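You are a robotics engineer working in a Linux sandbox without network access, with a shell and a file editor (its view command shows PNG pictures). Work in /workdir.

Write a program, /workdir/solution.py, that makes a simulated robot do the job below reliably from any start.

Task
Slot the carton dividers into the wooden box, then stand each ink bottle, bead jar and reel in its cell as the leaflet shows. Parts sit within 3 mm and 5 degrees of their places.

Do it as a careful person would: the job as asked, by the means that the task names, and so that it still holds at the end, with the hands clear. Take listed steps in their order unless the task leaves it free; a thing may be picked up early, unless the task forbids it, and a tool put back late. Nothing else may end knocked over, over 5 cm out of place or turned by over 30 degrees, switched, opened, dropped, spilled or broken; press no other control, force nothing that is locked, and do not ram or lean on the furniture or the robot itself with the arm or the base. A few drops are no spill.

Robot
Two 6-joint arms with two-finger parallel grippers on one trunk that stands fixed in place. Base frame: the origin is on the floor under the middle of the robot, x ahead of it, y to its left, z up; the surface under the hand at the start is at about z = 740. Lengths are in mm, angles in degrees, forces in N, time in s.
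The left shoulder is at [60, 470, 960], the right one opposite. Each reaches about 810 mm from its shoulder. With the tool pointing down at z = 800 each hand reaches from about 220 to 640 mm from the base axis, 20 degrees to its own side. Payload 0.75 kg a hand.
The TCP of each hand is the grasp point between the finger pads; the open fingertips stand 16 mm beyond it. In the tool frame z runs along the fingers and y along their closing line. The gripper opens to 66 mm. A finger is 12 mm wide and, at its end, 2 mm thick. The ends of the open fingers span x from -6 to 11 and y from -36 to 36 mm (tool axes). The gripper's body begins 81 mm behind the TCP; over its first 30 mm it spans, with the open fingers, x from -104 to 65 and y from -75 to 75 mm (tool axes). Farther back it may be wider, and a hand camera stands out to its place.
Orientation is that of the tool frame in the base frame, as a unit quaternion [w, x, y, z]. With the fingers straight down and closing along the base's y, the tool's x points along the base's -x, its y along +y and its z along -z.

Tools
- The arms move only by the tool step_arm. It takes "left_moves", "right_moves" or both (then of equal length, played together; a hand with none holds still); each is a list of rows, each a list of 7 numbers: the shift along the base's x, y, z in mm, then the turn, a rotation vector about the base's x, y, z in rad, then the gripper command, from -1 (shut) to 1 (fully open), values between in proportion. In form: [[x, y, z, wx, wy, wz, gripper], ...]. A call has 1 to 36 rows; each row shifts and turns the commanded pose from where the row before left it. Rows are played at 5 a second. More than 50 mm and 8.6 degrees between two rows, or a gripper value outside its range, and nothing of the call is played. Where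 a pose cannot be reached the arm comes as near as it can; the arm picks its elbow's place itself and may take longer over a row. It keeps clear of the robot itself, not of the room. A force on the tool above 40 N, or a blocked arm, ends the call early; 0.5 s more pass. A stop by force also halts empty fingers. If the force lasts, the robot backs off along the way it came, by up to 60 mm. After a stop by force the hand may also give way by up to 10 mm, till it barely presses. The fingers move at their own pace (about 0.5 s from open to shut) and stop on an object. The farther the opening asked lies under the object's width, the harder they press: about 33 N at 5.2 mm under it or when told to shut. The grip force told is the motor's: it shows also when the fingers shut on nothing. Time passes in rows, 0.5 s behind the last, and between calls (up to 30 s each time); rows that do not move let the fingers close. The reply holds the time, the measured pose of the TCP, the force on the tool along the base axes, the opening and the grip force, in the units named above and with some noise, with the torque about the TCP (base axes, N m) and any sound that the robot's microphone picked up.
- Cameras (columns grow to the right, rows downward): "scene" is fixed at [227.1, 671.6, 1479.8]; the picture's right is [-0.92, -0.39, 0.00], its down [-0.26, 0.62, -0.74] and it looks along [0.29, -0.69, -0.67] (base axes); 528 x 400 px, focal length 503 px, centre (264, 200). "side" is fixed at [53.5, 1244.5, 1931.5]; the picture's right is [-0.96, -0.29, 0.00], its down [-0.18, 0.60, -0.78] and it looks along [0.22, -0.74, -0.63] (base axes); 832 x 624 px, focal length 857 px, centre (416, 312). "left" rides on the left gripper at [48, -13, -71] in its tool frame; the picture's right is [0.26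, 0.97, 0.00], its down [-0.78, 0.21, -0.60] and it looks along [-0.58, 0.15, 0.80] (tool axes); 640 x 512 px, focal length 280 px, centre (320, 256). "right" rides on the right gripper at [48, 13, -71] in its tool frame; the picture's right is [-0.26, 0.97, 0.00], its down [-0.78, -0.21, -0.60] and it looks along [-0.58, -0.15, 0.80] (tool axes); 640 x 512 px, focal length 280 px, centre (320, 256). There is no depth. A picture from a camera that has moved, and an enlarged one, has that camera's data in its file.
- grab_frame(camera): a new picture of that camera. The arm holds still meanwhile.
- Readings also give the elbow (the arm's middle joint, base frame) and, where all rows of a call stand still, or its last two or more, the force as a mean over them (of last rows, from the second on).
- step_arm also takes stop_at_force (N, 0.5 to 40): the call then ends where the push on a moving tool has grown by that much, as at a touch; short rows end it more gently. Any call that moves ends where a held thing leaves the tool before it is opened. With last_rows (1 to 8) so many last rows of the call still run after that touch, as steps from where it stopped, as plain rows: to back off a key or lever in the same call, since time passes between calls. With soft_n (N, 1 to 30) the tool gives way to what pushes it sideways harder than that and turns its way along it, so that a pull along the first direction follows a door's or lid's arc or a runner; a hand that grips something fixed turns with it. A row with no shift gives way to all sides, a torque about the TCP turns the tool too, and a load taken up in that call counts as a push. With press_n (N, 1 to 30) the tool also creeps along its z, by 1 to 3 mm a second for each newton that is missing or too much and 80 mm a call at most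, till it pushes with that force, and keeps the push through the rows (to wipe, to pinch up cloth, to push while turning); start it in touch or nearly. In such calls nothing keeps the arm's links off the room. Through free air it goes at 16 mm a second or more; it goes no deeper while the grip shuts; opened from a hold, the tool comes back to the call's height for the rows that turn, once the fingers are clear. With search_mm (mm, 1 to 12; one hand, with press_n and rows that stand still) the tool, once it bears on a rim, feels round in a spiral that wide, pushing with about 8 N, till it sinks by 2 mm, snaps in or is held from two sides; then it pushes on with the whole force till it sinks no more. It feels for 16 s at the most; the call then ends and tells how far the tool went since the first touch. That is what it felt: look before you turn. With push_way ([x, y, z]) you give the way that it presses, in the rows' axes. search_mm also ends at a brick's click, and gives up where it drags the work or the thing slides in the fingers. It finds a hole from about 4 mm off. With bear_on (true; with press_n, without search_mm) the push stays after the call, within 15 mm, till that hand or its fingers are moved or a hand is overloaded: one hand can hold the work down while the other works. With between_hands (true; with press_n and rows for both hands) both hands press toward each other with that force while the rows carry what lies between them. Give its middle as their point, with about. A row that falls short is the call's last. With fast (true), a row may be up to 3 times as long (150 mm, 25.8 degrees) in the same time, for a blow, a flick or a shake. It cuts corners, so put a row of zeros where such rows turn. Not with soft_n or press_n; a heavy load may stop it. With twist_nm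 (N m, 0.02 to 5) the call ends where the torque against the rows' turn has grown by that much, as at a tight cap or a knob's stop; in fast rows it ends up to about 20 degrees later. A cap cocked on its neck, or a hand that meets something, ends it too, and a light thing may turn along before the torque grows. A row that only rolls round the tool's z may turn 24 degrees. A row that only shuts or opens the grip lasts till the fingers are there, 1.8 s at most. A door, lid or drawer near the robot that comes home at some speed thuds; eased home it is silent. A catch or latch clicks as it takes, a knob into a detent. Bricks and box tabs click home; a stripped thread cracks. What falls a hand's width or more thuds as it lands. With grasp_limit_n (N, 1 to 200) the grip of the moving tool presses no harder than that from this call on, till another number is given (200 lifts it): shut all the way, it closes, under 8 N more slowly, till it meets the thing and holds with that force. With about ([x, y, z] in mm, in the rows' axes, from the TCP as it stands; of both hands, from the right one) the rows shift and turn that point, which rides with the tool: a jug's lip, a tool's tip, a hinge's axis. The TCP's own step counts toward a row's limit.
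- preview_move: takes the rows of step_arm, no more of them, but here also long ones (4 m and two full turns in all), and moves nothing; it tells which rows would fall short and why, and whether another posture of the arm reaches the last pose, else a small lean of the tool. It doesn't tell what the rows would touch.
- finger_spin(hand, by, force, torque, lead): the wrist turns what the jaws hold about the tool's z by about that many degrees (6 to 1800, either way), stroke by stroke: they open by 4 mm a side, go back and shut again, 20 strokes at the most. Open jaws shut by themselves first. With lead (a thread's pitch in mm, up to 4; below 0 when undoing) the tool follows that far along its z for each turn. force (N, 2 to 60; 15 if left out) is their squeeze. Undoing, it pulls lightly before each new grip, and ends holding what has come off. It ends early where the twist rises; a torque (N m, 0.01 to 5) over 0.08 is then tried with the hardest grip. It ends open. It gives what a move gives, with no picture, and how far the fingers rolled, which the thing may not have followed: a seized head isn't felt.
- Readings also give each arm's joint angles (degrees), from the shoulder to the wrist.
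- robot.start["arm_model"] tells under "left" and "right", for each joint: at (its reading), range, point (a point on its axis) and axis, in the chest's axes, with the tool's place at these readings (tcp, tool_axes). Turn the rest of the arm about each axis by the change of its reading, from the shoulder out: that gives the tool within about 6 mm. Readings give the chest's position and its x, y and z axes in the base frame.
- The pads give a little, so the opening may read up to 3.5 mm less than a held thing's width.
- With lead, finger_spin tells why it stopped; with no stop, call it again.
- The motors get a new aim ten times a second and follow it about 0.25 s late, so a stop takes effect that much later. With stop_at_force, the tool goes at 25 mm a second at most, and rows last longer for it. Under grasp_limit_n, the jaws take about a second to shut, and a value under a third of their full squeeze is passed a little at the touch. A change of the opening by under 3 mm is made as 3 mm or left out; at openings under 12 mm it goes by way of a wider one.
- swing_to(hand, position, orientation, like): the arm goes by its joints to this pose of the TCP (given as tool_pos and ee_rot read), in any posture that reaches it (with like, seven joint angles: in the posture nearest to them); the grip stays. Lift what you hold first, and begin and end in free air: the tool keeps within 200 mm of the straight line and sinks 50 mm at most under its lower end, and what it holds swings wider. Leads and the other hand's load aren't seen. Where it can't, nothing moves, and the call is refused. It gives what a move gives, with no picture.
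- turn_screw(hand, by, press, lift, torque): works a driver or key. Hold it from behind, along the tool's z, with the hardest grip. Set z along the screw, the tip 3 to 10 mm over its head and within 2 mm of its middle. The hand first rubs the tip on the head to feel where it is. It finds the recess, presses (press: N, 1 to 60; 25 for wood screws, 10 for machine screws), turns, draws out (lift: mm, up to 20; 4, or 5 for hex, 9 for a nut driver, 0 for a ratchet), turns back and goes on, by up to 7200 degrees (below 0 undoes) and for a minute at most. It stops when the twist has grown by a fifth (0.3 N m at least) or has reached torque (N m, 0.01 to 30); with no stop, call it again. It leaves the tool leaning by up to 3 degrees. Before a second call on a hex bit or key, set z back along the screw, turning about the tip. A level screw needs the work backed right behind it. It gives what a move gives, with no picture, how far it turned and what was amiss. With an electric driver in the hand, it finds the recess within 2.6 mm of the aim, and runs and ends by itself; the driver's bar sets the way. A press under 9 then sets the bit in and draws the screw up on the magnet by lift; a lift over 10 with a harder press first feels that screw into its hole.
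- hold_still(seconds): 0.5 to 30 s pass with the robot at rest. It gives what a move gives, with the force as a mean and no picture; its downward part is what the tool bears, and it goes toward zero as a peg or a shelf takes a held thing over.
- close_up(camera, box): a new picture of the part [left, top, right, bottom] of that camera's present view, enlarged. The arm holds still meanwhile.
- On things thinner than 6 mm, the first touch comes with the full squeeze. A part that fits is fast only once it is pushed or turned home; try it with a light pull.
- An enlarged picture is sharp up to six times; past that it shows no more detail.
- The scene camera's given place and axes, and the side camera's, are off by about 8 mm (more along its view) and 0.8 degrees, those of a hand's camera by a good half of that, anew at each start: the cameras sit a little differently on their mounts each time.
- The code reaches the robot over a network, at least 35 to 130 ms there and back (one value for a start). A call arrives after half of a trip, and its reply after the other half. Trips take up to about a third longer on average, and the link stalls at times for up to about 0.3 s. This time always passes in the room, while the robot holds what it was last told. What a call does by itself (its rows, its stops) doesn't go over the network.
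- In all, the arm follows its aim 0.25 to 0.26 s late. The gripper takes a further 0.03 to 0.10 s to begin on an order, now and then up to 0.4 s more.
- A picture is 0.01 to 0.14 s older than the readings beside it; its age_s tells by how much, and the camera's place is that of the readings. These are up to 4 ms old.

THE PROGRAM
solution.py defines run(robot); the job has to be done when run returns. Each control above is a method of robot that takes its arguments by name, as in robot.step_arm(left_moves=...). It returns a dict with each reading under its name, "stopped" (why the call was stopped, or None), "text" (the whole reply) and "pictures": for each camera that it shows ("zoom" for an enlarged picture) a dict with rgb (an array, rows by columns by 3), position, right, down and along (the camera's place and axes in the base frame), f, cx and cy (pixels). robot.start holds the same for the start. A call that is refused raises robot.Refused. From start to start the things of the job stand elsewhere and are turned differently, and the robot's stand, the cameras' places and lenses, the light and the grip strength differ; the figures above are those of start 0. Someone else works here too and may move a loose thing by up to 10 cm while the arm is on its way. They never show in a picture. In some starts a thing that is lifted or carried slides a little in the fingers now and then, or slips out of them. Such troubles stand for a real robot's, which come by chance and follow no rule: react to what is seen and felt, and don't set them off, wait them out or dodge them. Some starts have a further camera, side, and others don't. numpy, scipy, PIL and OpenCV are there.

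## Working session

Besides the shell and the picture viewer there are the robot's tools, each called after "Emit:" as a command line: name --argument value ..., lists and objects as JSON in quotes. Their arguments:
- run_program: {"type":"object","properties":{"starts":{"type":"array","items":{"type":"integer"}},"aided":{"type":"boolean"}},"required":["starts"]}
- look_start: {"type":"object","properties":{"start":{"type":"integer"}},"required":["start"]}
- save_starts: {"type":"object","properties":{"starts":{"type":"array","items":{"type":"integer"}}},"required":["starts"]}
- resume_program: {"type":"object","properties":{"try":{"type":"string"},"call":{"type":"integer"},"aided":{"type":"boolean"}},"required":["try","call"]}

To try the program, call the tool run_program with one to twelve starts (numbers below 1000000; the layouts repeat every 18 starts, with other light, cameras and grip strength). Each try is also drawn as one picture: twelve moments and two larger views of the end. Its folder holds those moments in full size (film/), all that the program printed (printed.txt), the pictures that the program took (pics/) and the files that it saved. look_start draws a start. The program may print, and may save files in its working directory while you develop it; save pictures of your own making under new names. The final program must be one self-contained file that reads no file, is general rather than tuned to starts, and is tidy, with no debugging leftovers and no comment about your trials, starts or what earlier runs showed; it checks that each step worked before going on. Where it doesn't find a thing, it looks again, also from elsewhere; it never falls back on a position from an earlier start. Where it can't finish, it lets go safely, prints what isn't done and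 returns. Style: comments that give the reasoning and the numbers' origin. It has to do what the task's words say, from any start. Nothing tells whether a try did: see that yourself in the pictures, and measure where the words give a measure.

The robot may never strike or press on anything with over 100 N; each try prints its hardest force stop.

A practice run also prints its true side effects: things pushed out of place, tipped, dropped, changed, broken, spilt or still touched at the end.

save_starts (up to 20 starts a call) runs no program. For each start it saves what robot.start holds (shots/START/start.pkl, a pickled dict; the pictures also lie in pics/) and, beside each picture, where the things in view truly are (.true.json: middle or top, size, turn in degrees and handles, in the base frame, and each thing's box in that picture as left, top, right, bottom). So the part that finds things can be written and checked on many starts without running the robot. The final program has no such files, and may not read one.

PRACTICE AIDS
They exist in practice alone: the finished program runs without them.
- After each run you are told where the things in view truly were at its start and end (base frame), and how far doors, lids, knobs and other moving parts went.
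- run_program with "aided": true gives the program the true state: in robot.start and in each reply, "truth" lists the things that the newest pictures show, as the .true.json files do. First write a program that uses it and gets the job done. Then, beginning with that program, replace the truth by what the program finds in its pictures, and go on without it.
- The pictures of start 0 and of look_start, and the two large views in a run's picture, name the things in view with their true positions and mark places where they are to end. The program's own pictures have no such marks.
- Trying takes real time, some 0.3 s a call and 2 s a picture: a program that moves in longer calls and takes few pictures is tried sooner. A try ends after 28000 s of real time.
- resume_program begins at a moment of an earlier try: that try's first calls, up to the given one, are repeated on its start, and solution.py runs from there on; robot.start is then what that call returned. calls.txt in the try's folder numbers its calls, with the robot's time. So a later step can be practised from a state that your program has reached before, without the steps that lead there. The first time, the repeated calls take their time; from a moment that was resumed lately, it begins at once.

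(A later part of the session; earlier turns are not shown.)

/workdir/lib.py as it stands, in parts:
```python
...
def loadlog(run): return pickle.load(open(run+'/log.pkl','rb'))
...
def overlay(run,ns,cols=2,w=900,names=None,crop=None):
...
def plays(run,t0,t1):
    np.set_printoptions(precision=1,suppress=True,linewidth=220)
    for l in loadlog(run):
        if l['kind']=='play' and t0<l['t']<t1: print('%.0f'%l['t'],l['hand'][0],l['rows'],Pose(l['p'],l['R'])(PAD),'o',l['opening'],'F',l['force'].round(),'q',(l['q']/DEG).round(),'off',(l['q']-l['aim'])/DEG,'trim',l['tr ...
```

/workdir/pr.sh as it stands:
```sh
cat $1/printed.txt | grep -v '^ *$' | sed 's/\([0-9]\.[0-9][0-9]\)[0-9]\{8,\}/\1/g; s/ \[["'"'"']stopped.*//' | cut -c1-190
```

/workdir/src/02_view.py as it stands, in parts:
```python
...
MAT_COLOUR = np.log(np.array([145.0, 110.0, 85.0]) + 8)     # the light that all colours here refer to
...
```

```bash
cd /workdir; sh pr.sh runs/021_start141 | grep -v 'refit box True' | head -90 | cut -c1-150;  sh pr.sh runs/021_start141 | grep -E 'While|No way|Stopp' | uniq -c
```

```text
5/3 p0 empty 0.0 24.8
12/10 p2 empty 0.0 25.1
50/40 p16 found; lost: ['short divider'] [0.93 0.91 0.8 0.85 0.82 0.76 0.82 0.89 0.9 0.9 0.66 0.89]
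108/66 p28 found; lost: [] [0.93 0.91 0.8 0.85 0.82 0.76 0.82 0.89 0.9 0.9 0.66 0.89]
108/66 p28 long divider L15f x-63 h17>(1.8)
114/68 p29   refit long divider False [1.8 -0.02 -0.03] 0.18 97 0.1 0.04
While bringing the long divider: the long divider is not where it was.
122/72 p31 found; lost: ['long divider'] [0.93 0.91 0.8 0.85 0.82 0.76 0.82 0.89 0.9 0.9 0.66 0.89]
157/98 p43 found; lost: [] [0.93 0.91 0.8 0.85 0.82 0.76 0.82 0.89 0.9 0.9 0.66 0.89]
157/98 p43 long divider L15f x-63 h17>(1.8)
163/100 p44   refit long divider False [2.49 0.0 -0.1] 0.18 97 0.12 0.14
While bringing the long divider: the long divider is not where it was.
170/104 p46 found; lost: ['long divider'] [0.93 0.91 0.8 0.85 0.82 0.76 0.82 0.89 0.9 0.9 0.66 0.89]
203/130 p58 found; lost: [] [0.93 0.91 0.8 0.85 0.82 0.76 0.82 0.89 0.9 0.9 0.66 0.89]
203/130 p58 long divider L25 x-64 h17>(2.0)
208/132 p59   refit long divider False [1.79 -1.34 0.14] 0.83 168 0.45 0.82
212/135 p60   refit long divider False [-0.08 -0.4 0.07] 0.81 156 0.77 0.77
215/138 p60   at grasp [0.58 0.57 0.27 -0.04 -0.28 0.09]
216/139 p60   shut 2.0 1.1 32.2
224/145 p63   hold long divider 0.7 0.7 0.18 [0.1 0.35 0.88] [1.03 0.32 0.18] opening 1.1
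224/145 p63   ends [[3.88 -0.77 109.94] [3.83 -5.28 110.03]] [-6.0 3.6 0.4]
231/148 p65   hold long divider 0.42 0.74 0.22 [-7.21 -0.8 -3.01] [0.93 0.55 0.19] opening 1.1
231/148 p65   ends [[3.98 -0.23 43.12] [3.35 0.93 58.24]] [1.0 -1.7 2.0]
While bringing the long divider: the box is not where it was.
250/159 p69 found; lost: ['box'] [0.93 0.91 0.8 0.85 0.82 0.76 0.82 0.89 0.9 0.9 0.66 0.89]
286/185 p81 found; lost: [] [0.93 0.91 0.8 0.85 0.82 0.76 0.82 0.89 0.9 0.9 0.66 0.89]
286/185 p81 long divider L26 x-68 h10>(2.2)
295/190 p84   hold long divider 0.21 0.6 0.12 [2.03 0.01 -0.57] [0.77 0.38 -0.26] opening 1.1
295/190 p84   ends [[-5.34 -1.56 101.62] [-5.35 -0.34 101.58]] [-6.8 4.1 0.4]
295/190 p84 long divider L25 x-61 h17>(0.0)
301/193 p86   hold long divider 0.73 0.73 0.31 [1.55 -0.0 -0.91] [0.94 0.04 -0.13] opening 1.1
301/193 p86   ends [[-0.59 0.13 108.54] [-0.6 -2.03 109.76]] [-8.8 6.1 -0.8]
307/196 p88   hold long divider 0.41 0.68 0.05 [-9.77 0.4 -1.07] [0.94 -0.25 0.31] opening 1.1
307/196 p88   ends [[10.76 0.31 40.27] [10.01 -0.88 56.83]] [1.8 -1.4 1.1]
316/202 p90   hold long divider 0.61 0.61 0.04 [-10.7 -0.32 -2.0] [1.18 0.44 -0.13] opening 1.1
316/202 p90   ends [[2.8 1.43 22.99] [2.19 3.85 37.72]] [-1.8 1.2 8.2]
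While bringing the long divider: the box is not where it was.
333/212 p94 found; lost: [] [0.93 0.91 0.8 0.85 0.82 0.76 0.82 0.89 0.9 0.9 0.66 0.89]
333/212 p94 long divider L25 x-72 h10>450,-35(4.3)
342/217 p97   hold long divider 0.28 0.56 0.11 [-3.08 -0.43 -1.65] [0.32 0.03 0.04] opening 1.1
342/217 p97 long divider L25 x-65 h13>(2.4)
348/220 p99   hold long divider 0.54 0.54 0.13 [-2.07 0.21 1.41] [0.75 -0.15 0.1] opening 1.1
While bringing the long divider: the divider can't be made out in the hand.
348/220 p99 long divider L25 x-65 h13>(2.4)
353/223 p101   hold long divider 0.58 0.58 0.16 [-2.49 0.16 1.31] [0.56 -0.45 0.12] opening 1.1
353/223 p101   ends [[2.15 0.03 105.06] [2.13 -1.07 106.82]] [9.2 -6.2 -0.6]
359/226 p103   hold long divider 0.38 0.61 0.01 [-6.27 -0.83 -3.32] [0.13 0.26 -0.18] opening 1.1
359/226 p103   ends [[1.99 -1.08 44.85] [1.5 2.16 57.77]] [1.9 -1.1 2.6]
368/232 p105   hold long divider 0.19 0.69 0.28 [-9.78 0.0 4.41] [0.54 5.93 -0.22] opening 1.1
368/232 p105   ends [[9.84 2.37 22.49] [9.84 1.66 23.28]] [-5.9 3.8 7.4]
373/236 p107   hold long divider 0.65 0.65 0.27 [-10.96 -0.46 1.32] [0.39 7.19 -0.16] opening 1.1
373/236 p107   ends [[-2.39 0.58 37.36] [-2.72 1.78 48.33]] [10.6 -6.8 -2.4]
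380/240 p109   hold long divider 0.37 0.74 0.03 [0.65 -1.02 -7.39] [0.27 10.04 -0.35] opening 1.1
380/240 p109   ends [[-11.56 1.97 26.27] [-11.8 2.58 35.78]] [-8.4 5.9 9.3]
386/244 p111   hold long divider 0.51 0.51 0.22 [1.24 -0.88 -7.41] [0.03 9.73 -0.19] opening 1.1
While bringing the long divider: the divider can't be made out in the hand.
408/253 p113 found; lost: [] [0.93 0.91 0.8 0.85 0.82 0.76 0.82 0.89 0.9 0.9 0.66 0.89]
408/253 p113 long divider L5f x-64 h17>450,-34(6.3)
413/255 p114   refit long divider True [-0.11 -0.04 -0.0] 0.67 86 0.56 0.56
417/258 p115   refit long divider True [-0.03 -0.05 0.0] 0.75 77 0.57 0.57
420/261 p115   at grasp [0.2 -0.24 0.23 -0.1 -0.22 0.19]
422/262 p115   shut 2.0 0.8 32.3
429/266 p117   hold long divider 0.67 0.67 0.2 [-0.45 0.07 1.97] [0.01 0.31 0.03] opening 0.8
440/272 p120   hold long divider 0.73 0.73 0.03 [-0.56 0.14 2.41] [-0.12 0.33 0.02] opening 0.8
446/275 p120   at grasp [-0.41 -0.45 -0.29 -0.09 0.1 0.02]
447/276 p120   shut 2.0 1.1 31.9
456/280 p120 long divider R30 x-22 h17>(1.4)
461/285 p123   hold long divider 0.67 0.67 0.08 [-0.24 -0.16 -0.02] [0.32 0.24 -0.22] opening 1.1
461/285 p123   ends [[-1.75 -2.02 103.09] [-1.75 -3.14 102.97]] [-7.2 -3.8 0.7]
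468/288 p125   hold long divider 0.22 0.76 0.37 [7.22 -1.13 -8.62] [4.34 1.45 -0.71] opening 1.1
468/288 p125   ends [[-9.0 0.6 38.43] [-9.41 -3.66 50.01]] [1.4 0.4 1.8]
474/292 p127   hold long divider 0.42 0.82 0.2 [6.34 0.33 -11.11] [0.52 0.43 0.09] opening 1.1
474/292 p127   ends [[2.1 -0.31 17.51] [0.97 2.45 37.63]] [1.0 0.6 2.6]
481/295 p129   hold long divider 0.32 0.85 0.31 [8.77 -0.1 -8.19] [-0.25 -3.25 -0.18] opening 1.1
481/295 p129   ends [[3.81 -2.71 6.83] [3.27 0.51 20.48]] [-2.8 -1.9 2.5]
487/299 p131   hold long divider 0.4 0.72 0.1 [-3.94 1.76 -6.29] [1.25 -3.26 -0.01] opening 1.1
487/299 p131   ends [[13.35 3.4 37.13] [12.63 1.87 53.27]] [9.9 6.9 -2.3]
494/303 p133   hold long divider 0.67 0.67 0.06 [-3.49 -0.13 -4.75] [0.16 -3.72 -0.1] opening 1.1
494/303 p133   ends [[2.25 -2.95 21.62] [1.26 -1.15 40.59]] [-10.1 -8.0 10.4]
500/307 p135   hold long divider 0.69 0.69 0.05 [-3.01 -0.14 -5.01] [0.58 -3.45 -0.14] opening 1.1
500/307 p135   ends [[1.27 -2.23 34.8] [0.61 -1.84 50.33]] [10.9 4.6 -3.3]
510/315 p137   hold long divider 0.68 0.68 0.02 [-3.47 0.05 -5.95] [0.77 -3.35 0.08] opening 1.1
510/315 p137   ends [[1.59 0.69 23.26] [0.77 -2.25 40.32]] [0.2 -0.5 8.8]
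515/319 p139   hold long divider 0.62 0.62 0.04 [-3.31 -0.31 -4.32] [0.5 -3.38 -0.22] opening 1.1
515/319 p139   ends [[0.9 -0.38 30.47] [0.28 -0.3 45.53]] [0.3 -0.3 -3.7]
522/324 p141   hold long divider 0.67 0.67 0.13 [-5.0 0.21 -4.36] [0.78 -3.03 0.13] opening 1.1
522/324 p141   ends [[2.62 0.51 23.15] [1.93 -1.22 38.85]] [-7.2 -5.1 6.3]
While bringing the long divider: the divider does not go into its grooves.
530/326 p141 long divider R27 x-24 h11>(4.0)
530/329 p143   hold long divider 0.22 0.8 0.33 [10.7 -0.75 -5.88] [0.01 -3.67 -0.48] opening 1.1
      2 While bringing the long divider: the long divider is not where it was.
      2 While bringing the long divider: the box is not where it was.
      2 While bringing the long divider: the divider can't be made out in the hand.
      1 While bringing the long divider: the divider does not go into its grooves.
      1 While bringing the long divider: the left hand missed the long divider.
      1 While bringing the long divider: the box is not where it was.
      1 While bringing the long divider: the divider can't be made out in the hand.
      1 While bringing the long divider: the divider does not go into its grooves.
      1 While bringing the long divider: the divider can't be made out in the hand.
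      2 While bringing the long divider: the divider does not go into its grooves.
      1 While bringing the long divider: the divider can't be made out in the hand.
      1 While bringing the long divider: the divider does not go into its grooves.
      9 While bringing the long divider: the divider can't be made out in the hand.
      1 Stopping: a long divider can't be slotted in.
```

```bash
cd /workdir; for r in runs/021_*; do [ $r = runs/021_start141 ] && continue; echo "== $r $(sh pr.sh $r | grep 'box off' | tail -1 | cut -c1-70) $(sh pr.sh $r | grep -c 'box off') $(sh pr.sh $r | grep errors | tail -1 | sed 's/.*errors [^]]*]//')"; sh pr.sh $r | grep -E 'While|!!|No way' | cut -c1-170; done
```

```text
== runs/021_start140 279/206 p94   box off [-0.54 0.16 -0.13 0.0 0.0 -0.09] [0.05 -0.08 1.6 2  [-20.03 0.5 -0.24] [0.0 0.0 -0.18]
While bringing the blue bottle: the purple jar is not where it was.
== runs/021_start142 501/390 p167   box off [-4.07 -0.13 -0.15 0.0 0.0 -2.38] [0.03 -1.21 - 6  [-23.86 -0.42 -0.19] [0.0 0.0 -2.2]
While bringing the short divider: the divider does not go into its grooves.
== runs/021_start143  0  [-20.09 0.52 -0.23] [0.0 0.0 -0.13]
== runs/021_start144 403/289 p128   box off [-1.9 -1.36 -0.14 0.0 0.0 -0.91] [0.65 1.32 -0. 6  [-21.6 -0.83 -0.23] [0.0 0.0 -0.97]
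   !! [512.3, 351]
While bringing the green bottle: the green bottle slipped out of the right hand.
== runs/021_start145 292/229 p105   box off [0.11 0.66 -0.15 0.0 0.0 -0.14] [0.85 -0.93 -0. 3  [-20.49 1.07 -0.25] [0.0 0.0 0.08]
== runs/021_start146 302/214 p97   box off [-0.01 -0.37 -0.16 0.0 0.0 0.31] [-0.04 0.53 1.7 5  [-19.57 0.02 -0.24] [0.0 0.0 0.2]
== runs/021_start147  0  [-19.6 0.95 -0.21] [0.0 0.0 -0.06]
   !! [615.0, 382]
While bringing the red bottle: the red bottle slipped out of the right hand.
While bringing the pink jar: the pink jar is not where it was.
== runs/021_start148 392/287 p130   box off [-2.32 0.51 -0.15 0.0 0.0 0.06] [2.25 -0.5 0.28 6  [-22.09 1.02 -0.25] [0.0 0.0 -0.03]
== runs/021_start150  0  [-19.33 0.77 -0.21] [0.0 0.0 0.29]
== runs/021_start155 444/335 p140   box off [-0.36 -0.38 -0.18 0.0 0.0 -0.71] [-0.79 0.35 0 6  [-20.11 -0.09 -0.16] [0.0 0.0 -0.66]
== runs/021_start157 290/216 p100   box off [-0.97 -0.41 -0.19 0.0 0.0 -0.33] [0.7 0.88 0.4 6  [-20.65 0.06 -0.26] [0.0 0.0 -0.46]
```

```bash
cd /workdir; sed -n 175,300p src/02_view.py; ./py - <<'E'
from lib import *
run='runs/021_start141'; L=loadlog(run)
for l in L:
    if l['kind']=='view' and l['n']<32: print(l['n'],l['hand'][0],l.get('by'),(l.get('moved',np.zeros(6))*[1,1,1,57.3,57.3,57.3]).round(1),l['light'],l['mount'][0])
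overlay(run,[5,29,65,64],2,800)
E
```

```text
        i, j = np.unravel_index(score.argmax(), score.shape)
        best.append((score[i, j] / np.abs(kernel).sum(), xs[i], ys[j], yaw))
    _, x, y, yaw = max(best)
    return Pose([x, y, MAT_Z], rot_z(yaw))


class GridFit:
    """Moves a view's camera until the mat's grid lies on the pale lines in the picture."""

    def __init__(self, view, mat, cover):
        self.view, self.mat = view, mat
        self.at, self.across = mat(GRID_AT), GRID_ACROSS @ mat.R.T
        smooth, grey = blur(view.log, 1.5), view.log.mean(2)
        level = smooth.mean(2)
        slope = np.hypot(cv2.Sobel(level, cv2.CV_32F, 1, 0), cv2.Sobel(level, cv2.CV_32F, 0, 1)) / 8
        bare = mat_coloured(smooth) & (slope < 0.035) & (cover == 0)    # real edges are steeper than the lines
        self.bare = cv2.erode(bare.astype(np.uint8), np.ones((5, 5))).astype(np.float32)
        self.ridge = np.clip(blur(grey, 0.8) - blur(grey, 2.5), -0.12, 0.12) * self.bare
        self.smooth, self.pieces = smooth, 0

    def profiles(self, half, step):
        """For each piece in sight: its brightness from side to side, and how a camera nudge shifts it."""
        view, along = self.view, np.cross(Z, self.across)
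        uv, normal = image_normals(view, self.at, along)
        scale = np.abs(((view.px(self.at + self.across) - uv) * normal).sum(1))     # pixels per mm
        use = np.flatnonzero(view.inside(uv, 5) & (scale > 0.45) & (sample(self.bare, uv) > 0.5))
        offsets = np.arange(-half, half + 1e-6, step)
        places = view.px(self.at[use, None, None] + offsets[:, None, None] * self.across[use, None, None]
                         + np.linspace(-9, 9, 19)[:, None] * along[use, None, None])
        sight, n = self.at[use] - view.pose.p, self.across[use].copy()
        n[:, 2] = -(sight * n).sum(1) / sight[:, 2]
        return use, offsets, sample(self.ridge, places).mean(2), np.c_[n, np.cross(sight, n)], scale[use]

    def search(self, mm, rad):
        """Try many heights and turns; under the right ones all lines are off by the same part of a pitch."""
        rng = np.random.default_rng(0)
        for shrink in (1, 0.35):
            use, offsets, profile, J, _ = self.profiles(GRID / 2, 0.25)
            phase = np.clip(profile.max(1), 0, 0.012) ** 2 * np.exp(2j * np.pi * offsets[profile.argmax(1)] / GRID)
            spread = np.array([0, 0, mm, rad, rad, rad]) * shrink
            tries = rng.normal(size=(2000, 6)) * spread
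            for jitter in (0.3, 0.12, 0.05, 0.02):
                sums = np.exp(2j * np.pi / GRID * (tries @ J.T)) @ (phase[:, None] * GRID_ACROSS[use, :2])
                order = np.argsort(-np.abs(sums).sum(1))
                best, shift = tries[order[0]].copy(), -np.angle(sums[order[0]]) * GRID / (2 * np.pi)
                tries = np.repeat(tries[order[:15]], 30, 0) + rng.normal(size=(450, 6)) * spread * jitter
            best[:2] = self.mat.R[:2, :2] @ shift
            self.view.pose = self.view.pose.nudged(best)

    def count_lines(self, expected, mm):
        """The grid repeats: shift by whole pitches, so that the bold lines and the mat's rim fit too."""
        use, _, profile, _, scale = self.profiles(1.0, 0.25)
        power = np.log(np.maximum(profile.max(1), 0.002) / np.minimum(scale, 2.0))
        for axis in (0, 1):
            mine = (GRID_ACROSS[use, axis] > 0) & (profile.max(1) > 0.003)
            if mine.sum() < 5:
                continue
            line, bold = np.round(GRID_AT[use[mine], axis] / GRID), power[mine] - np.median(power[mine])
            way, steps = self.mat.R[:, axis], np.arange(-5, 6)
            off = (self.view.pose.p - expected) @ way
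            score = [np.clip(bold[(line + k) % 5 == 0] - 0.3, -0.5, 0.5).sum() * 2 - 0.5 * ((off + k * GRID) / mm) ** 2
                     + self.rim_fits(axis, k * GRID) for k in steps]
            self.view.pose = self.view.pose.shifted(way * GRID * steps[np.argmax(score)])

    def rim_fits(self, axis, shift):
        """At how many places along the mat's two rims it is brown just within and not just outside."""
        along = np.outer(np.arange(-MAT_HALF[1 - axis], MAT_HALF[1 - axis], 10), (Y, X)[axis])
        across = np.outer([1, -1], MAT_HALF[axis] + np.array([-6, 14])) - shift
        uv = self.view.px(self.mat(along + across[:, :, None, None] * (X, Y)[axis]))
        brown = mat_coloured(sample(self.smooth, uv))
        return (self.view.shows(uv).all(1) & brown[:, 0] & ~brown[:, 1]).sum()

    def refine(self):
        """Least squares on the lines' middles. Gives the information matrix, or None if the fit is poor."""
        start, prior = self.view.pose, np.diag([1 / 5.0] * 3 + [1 / 0.02] * 3) ** 2
        for half in (3.5, 1.5, 1.5):
            use, offsets, profile, J, scale = self.profiles(half, 0.125)
            top = profile.argmax(1)
            clear = (top > 0) & (top < len(offsets) - 1) & (profile.max(1) > 0.004)
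            if clear.sum() < 12:
                return None
            crest = np.clip(profile - 0.6 * profile.max(1, keepdims=True), 0, None)[clear]
            A, miss = (J * scale[:, None])[clear], -(crest @ offsets) / crest.sum(1) * scale[clear]
            d = np.zeros(6)
            for px in (3, 1.5, 0.8, 0.5, 0.4, 0.4):
                w = 1 / (1 + ((A @ d - miss) / px) ** 2) ** 2 / 0.25 ** 2
                H = (A.T * w) @ A
                d = np.linalg.solve(H + prior, (A.T * w) @ miss + prior @ start.minus(self.view.pose))
            self.view.pose = self.view.pose.nudged(d)
        good = use[clear][np.abs(A @ d - miss) < 0.5]
        found, in_sight = GRID_ACROSS[good, :2].sum(0), GRID_ACROSS[use, :2].sum(0)
        if len(good) < 0.65 * clear.sum() or np.any(found < np.maximum(4, 0.3 * in_sight)):
            return None
        self.pieces = len(good)
        self.view.light = np.median(sample(self.smooth, self.view.px(self.at[good] + 5 * self.across[good])), 0) - MAT_COLOUR
        return H


def locate_view(view, mat, cover, mm, rad):
    """Correct a view's pose, which is good to about mm and rad. Gives the fit's information, or None."""
    def plausible(times):
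        """A few pieces of the grid may fit by chance, so they only count where they are about as expected."""
        moved = view.pose.minus(expected)
        return norm(moved[:3]) < min(times, grid.pieces / 18) * mm and norm(moved[3:]) < 5 * rad
    grid, expected = GridFit(view, mat, cover), view.pose
    if mm < 4:
        info = grid.refine()
        if info is not None and plausible(2.3):
            return info
        view.pose = expected
    grid.search(mm, rad)
    if grid.refine() is not None:
        grid.count_lines(expected.p, 1.5 * mm)
        info = grid.refine()
        if info is not None and plausible(5):
            return info
    view.pose = expected
    return None


5 l - [0. 0. 0. 0. 0. 0.] [0. 0. 0.] [ 49.4  -13.75 -72.77]
6 l - [0. 0. 0. 0. 0. 0.] [0. 0. 0.] [ 49.4  -13.75 -72.77]
7 l - [0. 0. 0. 0. 0. 0.] [0. 0. 0.] [ 49.4  -13.75 -72.77]
8 l - [0. 0. 0. 0. 0. 0.] [0. 0. 0.] [ 49.4  -13.75 -72.77]
9 l - [0. 0. 0. 0. 0. 0.] [0. 0. 0.] [ 49.4  -13.75 -72.77]
10 l - [0. 0. 0. 0. 0. 0.] [0. 0. 0.] [ 49.4  -13.75 -72.77]
11 r grid [ 6.  17.   0.9  1.1  0.8  0.3] [-0.05 -0.03 -0.04] [ 52.27  18.81 -70.37]
12 r grid [-1.  -0.5 -0.5 -0.1  0.   0.1] [-0.1  -0.08 -0.08] [ 52.27  18.81 -70.37]
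13 r grid [-0.6  0.2 -0.5  0.  -0.1 -0. ] [-0.05 -0.02 -0.03] [ 52.27  18.81 -70.37]
14 r grid [ 0.2  0.4  0.5 -0.1 -0.1 -0. ] [-0.1  -0.08 -0.1 ] [ 52.27  18.81 -70.37]
15 r grid [ 0.8  0.3  1.  -0.1  0.1  0. ] [-0.08 -0.06 -0.07] [ 52.27  18.81 -70.37]
16 r grid [-0.3  0.1 -0.3  0.1 -0.1 -0. ] [-0.1  -0.07 -0.08] [ 52.27  18.81 -70.37]
17 l - [0. 0. 0. 0. 0. 0.] [0. 0. 0.] [ 49.4  -13.75 -72.77]
18 l - [0. 0. 0. 0. 0. 0.] [0. 0. 0.] [ 49.4  -13.75 -72.77]
19 l - [0. 0. 0. 0. 0. 0.] [0. 0. 0.] [ 49.4  -13.75 -72.77]
20 l - [0. 0. 0. 0. 0. 0.] [0. 0. 0.] [ 49.4  -13.75 -72.77]
21 l - [0. 0. 0. 0. 0. 0.] [0. 0. 0.] [ 49.4  -13.75 -72.77]
22 l grid [ 12.2 -28.5   2.2  -1.2   3.6  -2.3] [-0.06  0.04  0.05] [ 49.4  -13.75 -72.77]
23 r grid [ 0.   0.1 -0.1 -0.  -0.   0. ] [-0.04 -0.02 -0.03] [ 52.27  18.81 -70.37]
24 r grid [ 0.3  0.2 -0.3  0.1 -0.1 -0. ] [-0.13 -0.1  -0.1 ] [ 52.27  18.81 -70.37]
25 r grid [-0.  0.  0.  0.  0.  0.] [-0.04 -0.01 -0.02] [ 52.27  18.81 -70.37]
26 r grid [ 0.3  0.8  0.2 -0.2 -0.1 -0. ] [-0.05 -0.02 -0.03] [ 52.27  18.81 -70.37]
27 r grid [ 0.  -0.2  0.2  0.  -0.1  0. ] [-0.1  -0.08 -0.09] [ 52.27  18.81 -70.37]
28 r grid [-0.2 -0.1 -0.2  0.   0.   0. ] [-0.01  0.01 -0.01] [ 52.27  18.81 -70.37]
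29 l - [0. 0. 0. 0. 0. 0.] [-0.06  0.04  0.05] [ 49.4  -13.75 -72.77]
30 l - [0. 0. 0. 0. 0. 0.] [-0.06  0.04  0.05] [ 49.4  -13.75 -72.77]
31 l - [0. 0. 0. 0. 0. 0.] [-0.06  0.04  0.05] [ 49.4  -13.75 -72.77]
```

View /workdir/pics/m.png

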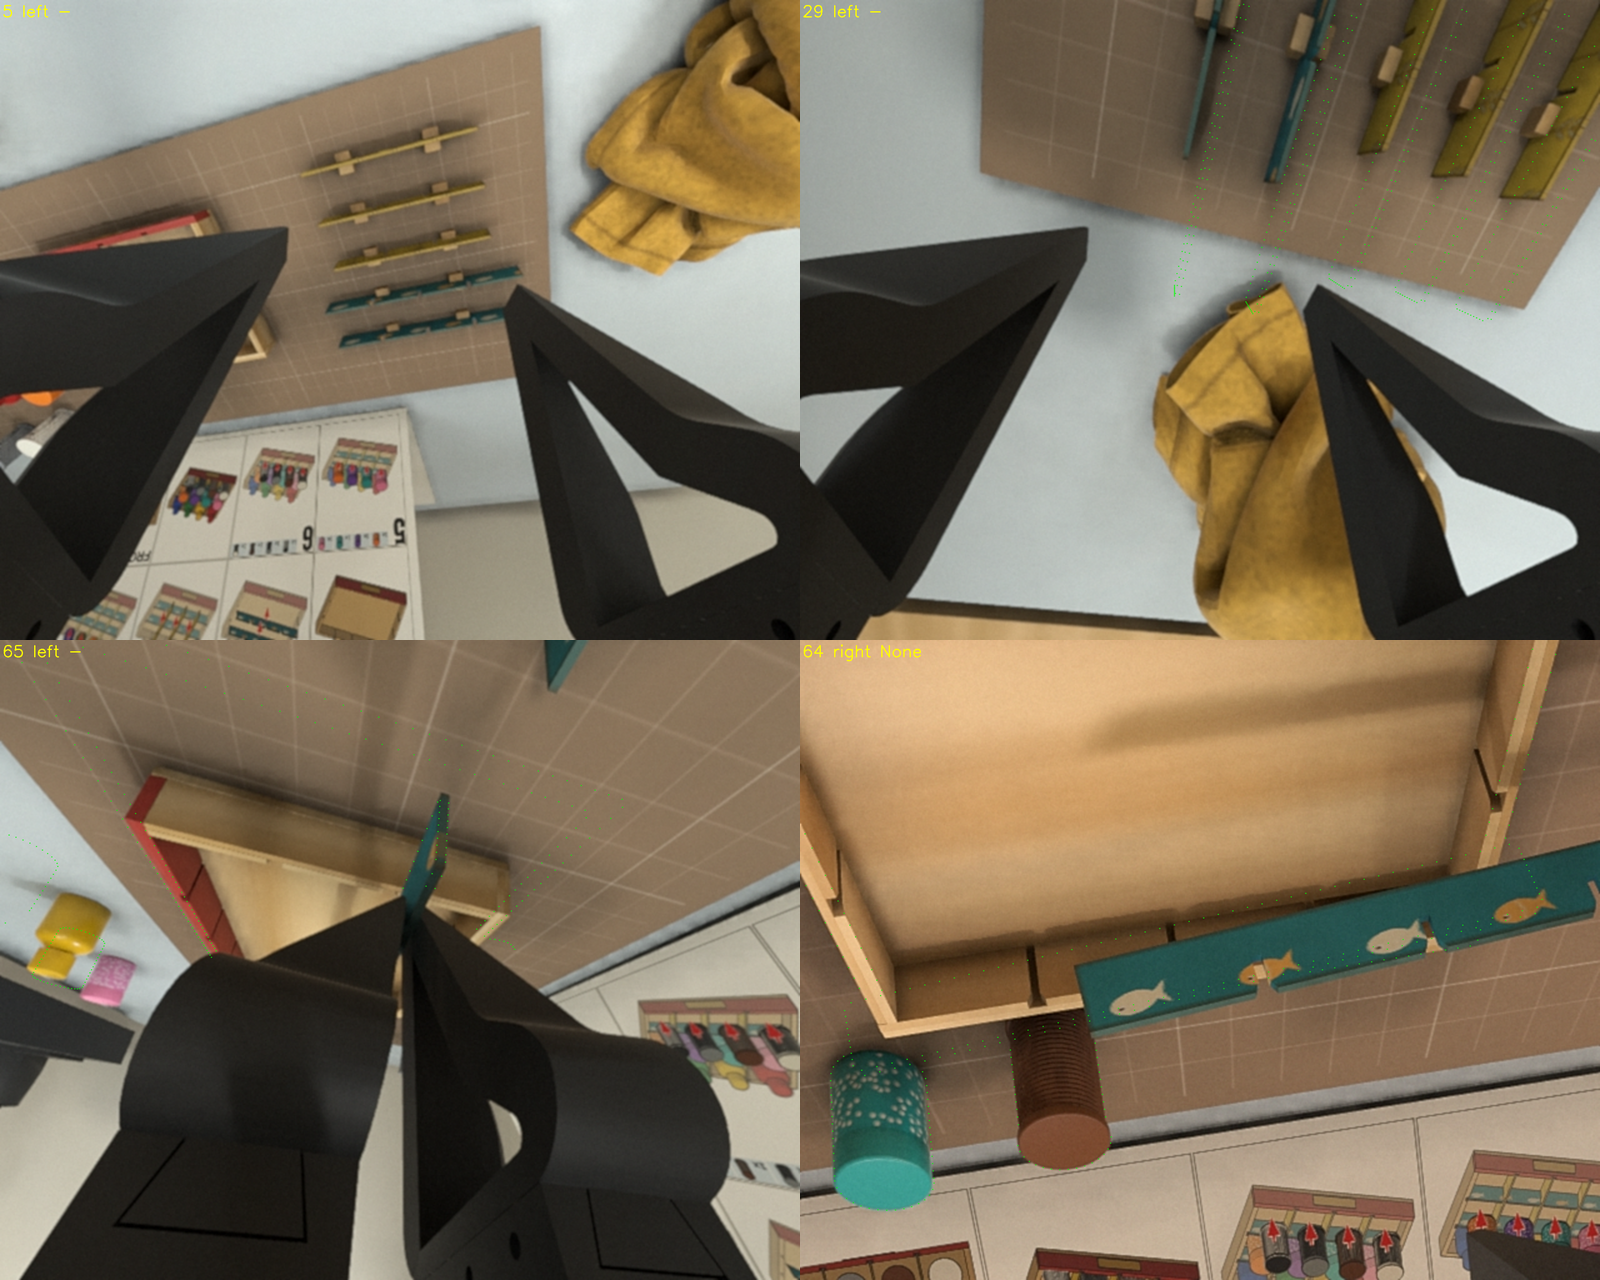

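```bash
cd /workdir; grep -n "mat_coloured" src/*; cat > exp/t35.py <<'E'
from lib import *
rows=[]
for run in sorted(glob.glob('runs/01[6-9]_*')+glob.glob('runs/021_*')):
    try: L=loadlog(run)
    except Exception: continue
    for h in ('left','right'):
        V=[l for l in L if l['kind']=='view' and l['hand']==h and not l.get('zoom')]
        G=np.array([l['light']+MAT_COLOUR for l in V if l['by']=='grid'])
        r=G[:,0]-G[:,1]; y=G[:,1]-G[:,2]
        rows.append((np.median(r),np.median(y),r.min(),r.max(),y.min(),y.max(),np.median(G.mean(1)),len(G)/len(V),run,h))
rows.sort()
for r in rows[:8]+rows[-4:]: print(np.round(r[:8],2),*r[8:])
rows.sort(key=lambda r:r[1]); print()
for r in rows[:4]+rows[-4:]: print(np.round(r[:8],2),*r[8:])
rows.sort(key=lambda r:r[7]); print()
for r in rows[:8]+rows[-2:]: print(np.round(r[:8],2),*r[8:])
A=np.array([r[:2] for r in rows]); print(len(A),A.mean(0),A.std(0),np.corrcoef(A.T))
E
./py exp/t35.py
```

```text
src/02_view.py:155:def mat_coloured(log):
src/02_view.py:168:    vote = ((mat_coloured(log) * 1.0 - pale) * view.inside(uv)).astype(np.float32)
src/02_view.py:190:        bare = mat_coloured(smooth) & (slope < 0.035) & (cover == 0)    # real edges are steeper than the lines
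src/02_view.py:244:        brown = mat_coloured(sample(self.smooth, uv))
[0.17 0.22 0.16 0.17 0.22 0.23 4.77 0.3 ] runs/021_start141 left
[0.18 0.16 0.16 0.2  0.14 0.17 4.92 0.93] runs/018_start111 right
[0.18 0.25 0.17 0.2  0.24 0.26 4.83 0.98] runs/021_start143 left
[0.18 0.22 0.17 0.21 0.2  0.24 4.75 0.99] runs/019_start117 right
[0.18 0.25 0.17 0.23 0.23 0.32 4.63 0.87] runs/021_start144 left
[0.19 0.24 0.18 0.2  0.22 0.25 4.61 0.97] runs/021_start150 left
[0.19 0.19 0.16 0.21 0.17 0.21 4.7  1.  ] runs/017_start78 left
[0.2  0.25 0.18 0.22 0.24 0.43 4.96 1.  ] runs/017_start29 left
[0.3  0.3  0.28 0.45 0.28 0.32 4.6  0.99] runs/021_start140 left
[0.3  0.33 0.28 0.31 0.31 0.34 4.86 0.97] runs/019_start128 right
[0.3  0.29 0.28 0.33 0.27 0.31 4.83 0.9 ] runs/017_start31 left
[0.31 0.35 0.28 0.33 0.33 0.38 4.64 0.96] runs/017_start21 left

[0.18 0.16 0.16 0.2  0.14 0.17 4.92 0.93] runs/018_start111 right
[0.21 0.19 0.19 0.27 0.16 0.21 4.83 0.99] runs/017_start78 right
[0.19 0.19 0.16 0.21 0.17 0.21 4.7  1.  ] runs/017_start78 left
[0.24 0.22 0.22 0.26 0.19 0.29 4.77 0.95] runs/018_start111 left
[0.24 0.34 0.21 0.26 0.32 0.36 4.79 0.96] runs/021_start147 left
[0.28 0.34 0.26 0.29 0.33 0.36 4.93 1.  ] runs/018_start106 left
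[0.31 0.35 0.28 0.33 0.33 0.38 4.64 0.96] runs/017_start21 left
[0.22 0.38 0.2  0.24 0.35 0.4  4.83 0.92] runs/017_start24 right

[0.17 0.22 0.16 0.17 0.22 0.23 4.77 0.3 ] runs/021_start141 left
[0.21 0.23 0.17 0.26 0.2  0.26 4.86 0.76] runs/019_start116 left
[0.18 0.25 0.17 0.23 0.23 0.32 4.63 0.87] runs/021_start144 left
[0.24 0.25 0.23 0.25 0.24 0.26 4.71 0.88] runs/021_start141 right
[0.3  0.29 0.28 0.33 0.27 0.31 4.83 0.9 ] runs/017_start31 left
[0.23 0.27 0.2  0.24 0.25 0.28 4.7  0.91] runs/019_start119 right
[0.22 0.38 0.2  0.24 0.35 0.4  4.83 0.92] runs/017_start24 right
[0.25 0.31 0.24 0.3  0.29 0.37 4.97 0.92] runs/018_start110 left
[0.3  0.3  0.29 0.31 0.29 0.31 4.54 1.  ] runs/018_start101 left
[0.28 0.34 0.26 0.29 0.33 0.36 4.93 1.  ] runs/018_start106 left
116 [0.24 0.27] [0.03 0.03] [[1.   0.52]
 [0.52 1.  ]]
```

```bash
cd /workdir; for s in 142 144 148; do sh pr.sh runs/021_start$s | grep -B1 'box off' | grep -v '^--' | cut -c1-130; echo; done; sh pr.sh runs/021_start142 | grep -E 'ends|refit box|divider [LR]|While|seat' | sed -n 1,175p | awk '/refit box/{b=$6" "$7; next} {print $1,$3,$4,$5,$6,$7,$8,$9,$10,$11,$12,b; b=""}' | head -75
```

```text
489/375 p157   hold short divider 0.58 0.58 0.39 [0.01 -0.01 -0.95] [-0.15 -1.26 0.08] opening 1.3
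489/375 p157   box off [-5.43 -0.47 -0.16 0.0 0.0 -2.63] [3.61 -0.97 0.67 0.47 -0.01 0.27]
492/378 p159   hold short divider 0.6 1.05 0.52 [-2.07 0.28 0.92] [1.14 -2.56 0.16] opening 1.3
492/378 p159   box off [-5.01 -0.16 -0.15 0.0 0.0 -2.69] [2.98 -2.34 0.37 -0.61 0.52 -0.03]
496/381 p161   hold short divider 0.62 1.0 0.31 [-1.33 -0.13 0.73] [1.11 -3.79 0.16] opening 1.3
496/381 p161   box off [-4.37 -0.31 -0.14 0.0 0.0 -2.53] [-0.22 -1.5 0.44 0.14 -0.06 0.05]
499/384 p163   hold short divider 1.04 1.04 0.57 [-1.12 -0.06 0.9] [0.85 -3.83 -0.05] opening 1.3
499/384 p163   box off [-4.16 0.01 -0.14 0.0 0.0 -2.48] [0.03 -0.86 -0.56 -0.06 1.02 0.16]
500/387 p165   hold short divider 1.05 1.05 0.86 [-1.19 -0.08 0.99] [0.91 -3.8 -0.07] opening 1.3
500/387 p165   box off [-4.1 -0.05 -0.14 0.0 0.0 -2.39] [0.18 -1.38 -0.49 0.05 0.86 -0.21]
501/390 p167   hold short divider 1.06 1.06 0.86 [-1.26 -0.1 0.92] [0.93 -3.79 -0.07] opening 1.3
501/390 p167   box off [-4.07 -0.13 -0.15 0.0 0.0 -2.38] [0.03 -1.21 -0.34 0.01 0.76 -0.16]

397/274 p118   hold short divider 1.13 1.13 0.93 [-0.68 -0.02 -0.53] [0.41 0.16 0.02] opening 1.0
397/274 p118   box off [-3.37 -1.54 -0.14 0.0 0.0 -1.03] [3.07 1.81 -1.09 -0.55 0.31 0.5]
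398/277 p120   hold short divider 1.1 1.1 0.89 [-0.79 0.11 0.01] [0.66 0.23 0.13] opening 1.0
398/277 p120   box off [-2.7 -1.66 -0.14 0.0 0.0 -1.3] [1.67 2.17 -1.17 -0.17 0.61 0.46]
400/280 p122   hold short divider 1.11 1.11 0.88 [-0.9 0.18 -0.17] [0.92 0.53 0.24] opening 1.0
400/280 p122   box off [-2.67 -1.55 -0.14 0.0 0.0 -1.17] [1.56 1.91 -1.59 -0.32 0.94 0.31]
401/283 p124   hold short divider 1.08 1.08 0.83 [-0.59 0.37 0.38] [1.23 0.87 0.22] opening 1.0
401/283 p124   box off [-2.9 -1.69 -0.14 0.0 0.0 -1.31] [1.17 1.89 0.42 -0.52 1.08 0.08]
402/286 p126   hold short divider 1.04 1.04 0.78 [-0.64 0.3 0.04] [1.21 0.95 0.21] opening 1.0
402/286 p126   box off [-2.8 -1.52 -0.14 0.0 0.0 -1.05] [1.31 1.23 0.66 -0.7 0.96 0.33]
403/289 p128   hold short divider 1.06 1.06 0.82 [-0.77 0.37 0.08] [1.28 1.1 0.29] opening 1.2
403/289 p128   box off [-1.9 -1.36 -0.14 0.0 0.0 -0.91] [0.65 1.32 -0.52 -0.61 1.31 -0.21]

386/272 p120   hold short divider 1.06 1.06 0.63 [1.36 0.08 -0.43] [-0.01 0.29 -0.0] opening 1.0
386/272 p120   box off [-1.14 -2.71 -0.16 0.0 0.0 -0.3] [0.32 2.84 1.8 -0.08 0.66 0.14]
387/275 p122   hold short divider 1.04 1.04 0.54 [1.3 0.03 -0.53] [0.06 0.21 -0.0] opening 1.0
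387/275 p122   box off [-0.9 -2.41 -0.15 0.0 0.0 -0.33] [0.97 2.32 1.62 -0.46 0.76 0.34]
388/278 p124   hold short divider 1.08 1.08 0.66 [1.11 0.04 -0.43] [0.14 0.27 -0.01] opening 1.0
388/278 p124   box off [-0.9 -2.37 -0.15 0.0 0.0 -0.3] [1.06 2.34 1.03 -0.63 1.32 0.3]
389/281 p126   hold short divider 1.11 1.11 0.78 [1.22 0.04 -0.48] [0.0 0.31 -0.1] opening 1.0
389/281 p126   box off [-1.19 -1.28 -0.15 0.0 0.0 -0.2] [1.36 1.29 0.69 -1.11 1.46 0.36]
390/284 p128   hold short divider 1.06 1.06 0.68 [1.26 0.03 -0.42] [0.02 0.25 -0.04] opening 1.0
390/284 p128   box off [-1.94 -0.3 -0.15 0.0 0.0 -0.06] [2.69 0.17 0.73 -0.22 0.29 0.04]
392/287 p130   hold short divider 1.07 1.07 0.74 [1.38 0.01 -0.78] [-0.11 0.4 -0.0] opening 1.0
392/287 p130   box off [-2.32 0.51 -0.15 0.0 0.0 0.06] [2.25 -0.5 0.28 -0.49 0.63 -0.07]

50/40 long divider L20f x-64 h17>445,13(3.9)      
125/72 long divider R20f x-22 h17>(0.0)      [-0.11 -0.14
131/77 ends [[-1.2 -3.43 104.6] [-1.21 -4.77 103.6]] [-6.0 -3.0 0.1] [0.17 0.14
134/80 ends [[1.97 2.11 32.77] [1.31 1.8 48.26]] [-1.2 -0.4 1.7] [-0.0 0.03
138/85 ends [[0.85 0.27 14.01] [0.2 1.97 29.31]] [-5.5 -4.1 1.7] [-0.08 -0.09
140/88 ends [[-0.54 -0.76 12.95] [-0.54 -0.44 12.33]] [-6.6 -4.0 1.1] [-0.56 -0.38
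142/91 ends [[-1.34 0.4 1.75] [-1.35 0.38 0.42]] [1.1 0.2 2.2] [0.04 0.05
146/95 seat 0.93 136 [[-91.5 -0.03 0.11] [91.5 -0.15 -0.08]]  [0.01 0.01
146/95 long divider L20f x-64 h17>445,12(3.7)      
195/123 long divider R20f x-23 h16>(0.0)      [-0.11 -0.16
200/128 ends [[-4.42 -0.68 101.0] [-4.75 -1.07 89.95]] [5.8 2.9 0.1] [0.12 0.18
207/131 ends [[5.36 0.23 37.05] [4.63 1.23 53.33]] [1.0 0.4 1.9] [0.02 -0.04
211/136 ends [[3.93 -1.18 14.68] [3.17 -1.02 31.31]] [0.0 1.1 2.8] [-0.02 -0.06
213/139 ends [[2.71 -3.47 13.97] [2.5 -1.67 22.62]] [-4.5 -3.3 3.5] [0.02 -0.2
215/143 ends [[2.75 0.53 33.27] [1.93 -0.32 50.6]] [7.0 4.5 0.1] [0.03 0.08
219/148 ends [[0.66 -0.08 13.09] [0.03 -1.24 28.16]] [0.8 0.8 2.3] [0.02 -0.02
221/151 ends [[-0.65 -0.72 12.74] [-0.66 0.17 12.9]] [-5.1 -3.5 2.0] [-0.22 -0.5
223/154 ends [[-0.66 0.55 1.32] [-0.66 0.5 1.26]] [-0.1 -0.5 2.3] [0.06 0.01
227/158 seat 0.91 170 [[-91.5 -0.34 0.04] [91.5 -0.21 0.14]]  [-0.04 0.04
227/158 short divider L45 x0 h17>445,12(5.0)      
270/183 short divider R16f x-41 h15>(0.0)      [-0.04 -0.21
284/189 ends [[1.76 -1.29 98.13] [1.74 -2.65 96.59]] [-1.3 -1.6 1.1] [-0.06 0.16
287/192 ends [[2.87 -1.5 34.4] [1.96 -1.76 50.19]] [0.8 0.9 2.6] [0.02 0.12
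290/197 ends [[0.45 -0.27 14.06] [-0.43 -0.43 29.61]] [0.4 -0.4 2.2] [-0.02 0.05
292/200 ends [[1.24 0.42 15.94] [1.15 2.54 20.53]] [-6.6 -4.2 4.6] [-1.38 0.02
295/204 ends [[-0.01 -1.62 31.49] [-1.31 -0.1 50.33]] [3.7 3.6 -2.1] [-0.05 0.19
300/211 ends [[3.13 1.07 15.02] [2.07 0.61 32.08]] [-1.5 -1.8 1.8] [-0.01 0.05
302/214 ends [[0.17 0.23 14.61] [0.05 2.93 19.74]] [-6.6 -5.1 5.1] [-1.01 -0.21
305/218 ends [[2.23 -0.45 33.3] [1.17 -0.46 50.37]] [5.9 4.0 -2.6] [-0.01 -0.02
308/223 ends [[4.45 2.68 15.86] [3.0 3.1 35.85]] [0.5 1.0 4.3] [0.01 0.03
311/226 ends [[3.89 3.17 20.78] [3.85 3.59 24.06]] [-4.6 -4.2 7.5] [-0.76 -0.18
313/230 ends [[1.25 0.63 33.45] [0.35 1.29 49.21]] [6.6 4.0 -3.1] [0.08 0.04
317/236 ends [[3.19 -1.54 16.91] [2.2 -1.97 33.42]] [-0.4 -1.5 3.4] [-0.04 -0.02
320/239 ends [[2.17 0.43 16.14] [2.12 2.19 19.3]] [-5.2 -5.0 3.6] [-3.61 -0.86
While the short divider: the divider does not go into its 
324/241 short divider R9f x-39 h15>(0.0)      
325/244 ends [[-1.09 0.64 98.54] [-1.18 0.89 103.7]] [1.2 0.9 -3.3] [-0.02 -0.13
328/247 ends [[2.16 -1.41 34.41] [1.31 -0.92 49.7]] [1.8 0.1 2.7] [0.02 0.16
331/252 ends [[1.59 0.49 14.44] [0.71 1.29 29.99]] [0.4 0.2 1.3] [-0.04 -0.01
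333/255 ends [[0.62 0.29 13.18] [0.62 0.75 13.64]] [-5.2 -3.8 1.9] [-0.65 -0.01
335/258 ends [[-0.54 -0.63 0.37] [-0.54 0.27 0.51]] [-3.2 -2.5 3.3] [0.05 0.02
339/262 seat 0.89 100 [[-69.0 -0.1 0.38] [69.0 0.01 0.17]]  [0.01 -0.11
339/262 short divider L45 x0 h17>445,13(5.0)      
385/295 short divider R15f x-41 h15>(0.0)      [0.04 -0.23
400/301 ends [[-1.45 -0.34 99.26] [-1.46 -0.84 97.92]] [0.0 2.1 1.1] [-0.1 0.14
402/304 ends [[1.24 0.49 34.22] [0.4 0.36 49.44]] [0.6 1.0 2.3] [0.0 0.04
406/309 ends [[1.21 -0.51 14.4] [0.31 -0.78 30.1]] [0.5 -0.3 1.7] [-0.0 -0.02
408/312 ends [[-0.6 0.01 14.26] [-0.6 -0.41 14.46]] [-4.9 -5.3 1.9] [-0.78 0.02
410/315 ends [[0.04 -0.34 2.78] [0.04 -0.64 2.68]] [-2.6 -2.6 1.7] [0.02 0.0
414/319 seat 0.97 110 [[-69.0 -0.25 0.18] [69.0 -0.25 0.27]]  [0.15 -0.02
414/319 short divider L25f x0 h17>445,13(5.8)      
468/354 short divider R39 x-41 h16>(0.1)      [0.01 -0.11
478/359 ends [[-1.99 -2.83 99.02] [-2.01 -3.77 100.84]] [0.4 -0.4 1.9] [-0.03 0.03
481/362 ends [[2.02 -1.03 33.95] [0.97 -2.03 50.89]] [0.3 1.1 1.7] [-0.0 0.07
484/366 ends [[2.92 0.06 13.79] [1.85 -0.6 30.95]] [-3.8 -4.9 1.9] [-0.04 -0.01
486/369 ends [[-0.49 0.67 13.43] [-0.5 -0.34 13.66]] [-3.8 -6.0 2.2] [-0.34 0.04
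488/372 ends [[0.32 0.8 2.88] [0.31 0.3 3.66]] [-1.9 -0.4 2.8] [0.17 -0.02
505/394 seat 0.88 119 [[-69.0 -0.05 0.36] [69.0 0.09 -0.18]]  [-0.02 -0.45
1067/825 seat 0.99 49 [[-91.5 0.02 0.71] [91.5 -0.05 -0.35]]  [0.09 -0.23
1067/825 seat 0.99 110 [[-91.5 0.06 0.48] [91.5 -0.09 0.09]]  
1067/825 seat 0.94 68 [[-69.0 -0.01 0.43] [69.0 0.05 0.49]]  
```

```bash
cd /workdir; ./py - <<'E'
from lib import *
run='runs/021_start142'; L=loadlog(run)
for l in L:
    if l['kind']=='view' and 152<l['n']<171 and l.get('by'): print(l['n'],l['hand'][0],l.get('by'),(l.get('moved',np.zeros(6))*[1,1,1,57.3,57.3,57.3]).round(1))
overlay(run,[166,167],2,800,names=['box','divider'])
plays(run,486,503)
E
```

```text
153 r grid [-0.2 -0.2 -0.1  0.   0.1  0. ]
155 r grid [ 0.   0.   0.2 -0.  -0.1  0. ]
157 r grid [0. 0. 0. 0. 0. 0.]
159 r grid [-0.2  0.1 -0.1  0.1  0.  -0. ]
161 r grid [ 0.2 -0.  -0.1 -0.  -0.  -0.1]
163 r grid [ 0.1 -0.  -0.  -0.  -0.1  0. ]
165 r grid [-0.2 -0.2 -0.  -0.   0.   0.1]
167 r grid [ 0.1 -0.1  0.   0.1  0.  -0.1]
169 r grid [-0.3  0.3  0.1 -0.  -0.1  0.1]
170 r grid [ 0.6  0.6  0.5 -0.2 -0.1 -0.1]
486 r 7 [477.6 -68.  784.6] o 1.0 F [-4. -6.  2.] q [ 56.  45.  82. -52.  40.  97.] off [0.3 0.4 1.2 0.  0.1 0.3] trim [ 0.1 -0.1  0.8]
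488 r 5 [478.7 -67.8 773.5] o 1.0 F [-2. -0.  3.] q [ 56.  46.  82. -54.  39.  99.] off [ 0.3  0.2  0.9  0.1 -0.   0.1] trim [ 0.1 -0.1  0.8]
489 r 1 [482.2 -66.6 773. ] o 1.3 F [-4. -2.  1.] q [ 55.  46.  82. -53.  38.  96.] off [ 0.9  0.9  1.2 -0.2  0.4  0.6] trim [ 0.1 -0.1  0.8]
492 r 1 [482.9 -65.8 772.3] o 1.3 F [-5. -2.  1.] q [ 55.  46.  82. -53.  37.  95.] off [ 1.   0.9  1.2 -0.1  0.2  0.6] trim [ 0.3 -0.1  0.8]
496 r 1 [483.  -66.5 772.8] o 1.3 F [-1.  1. -3.] q [ 54.  46.  82. -49.  36.  91.] off [ 0.9  1.8  1.  -0.6  0.1  1.1] trim [ 0.5 -0.1  0.8]
499 r 1 [483.2 -66.8 773.1] o 1.3 F [-1. -0. -0.] q [ 54.  46.  82. -49.  36.  91.] off [ 0.5  0.9  1.1  0.2 -0.3  0.7] trim [ 0.6 -0.1  0.7]
500 r 1 [483.5 -66.7 773.6] o 1.3 F [-4. -3. -0.] q [ 54.  46.  82. -48.  36.  90.] off [ 0.5  1.   0.9  0.4 -0.3  0.3] trim [ 0.5 -0.1  0.7]
501 r 1 [483.3 -66.8 773.6] o 1.3 F [-3. -3. -1.] q [ 54.  46.  82. -48.  36.  90.] off [ 0.5  1.   1.1  0.2 -0.6  0.2] trim [ 0.5 -0.1  0.7]
503 r 4 [485.  -68.1 775. ] o 8.0 F [-2. -2. -1.] q [ 54.  46.  81. -48.  37.  90.] off [ 0.5  1.   0.8  0.2 -0.   0.1] trim [ 0.5 -0.1  0.7]
```

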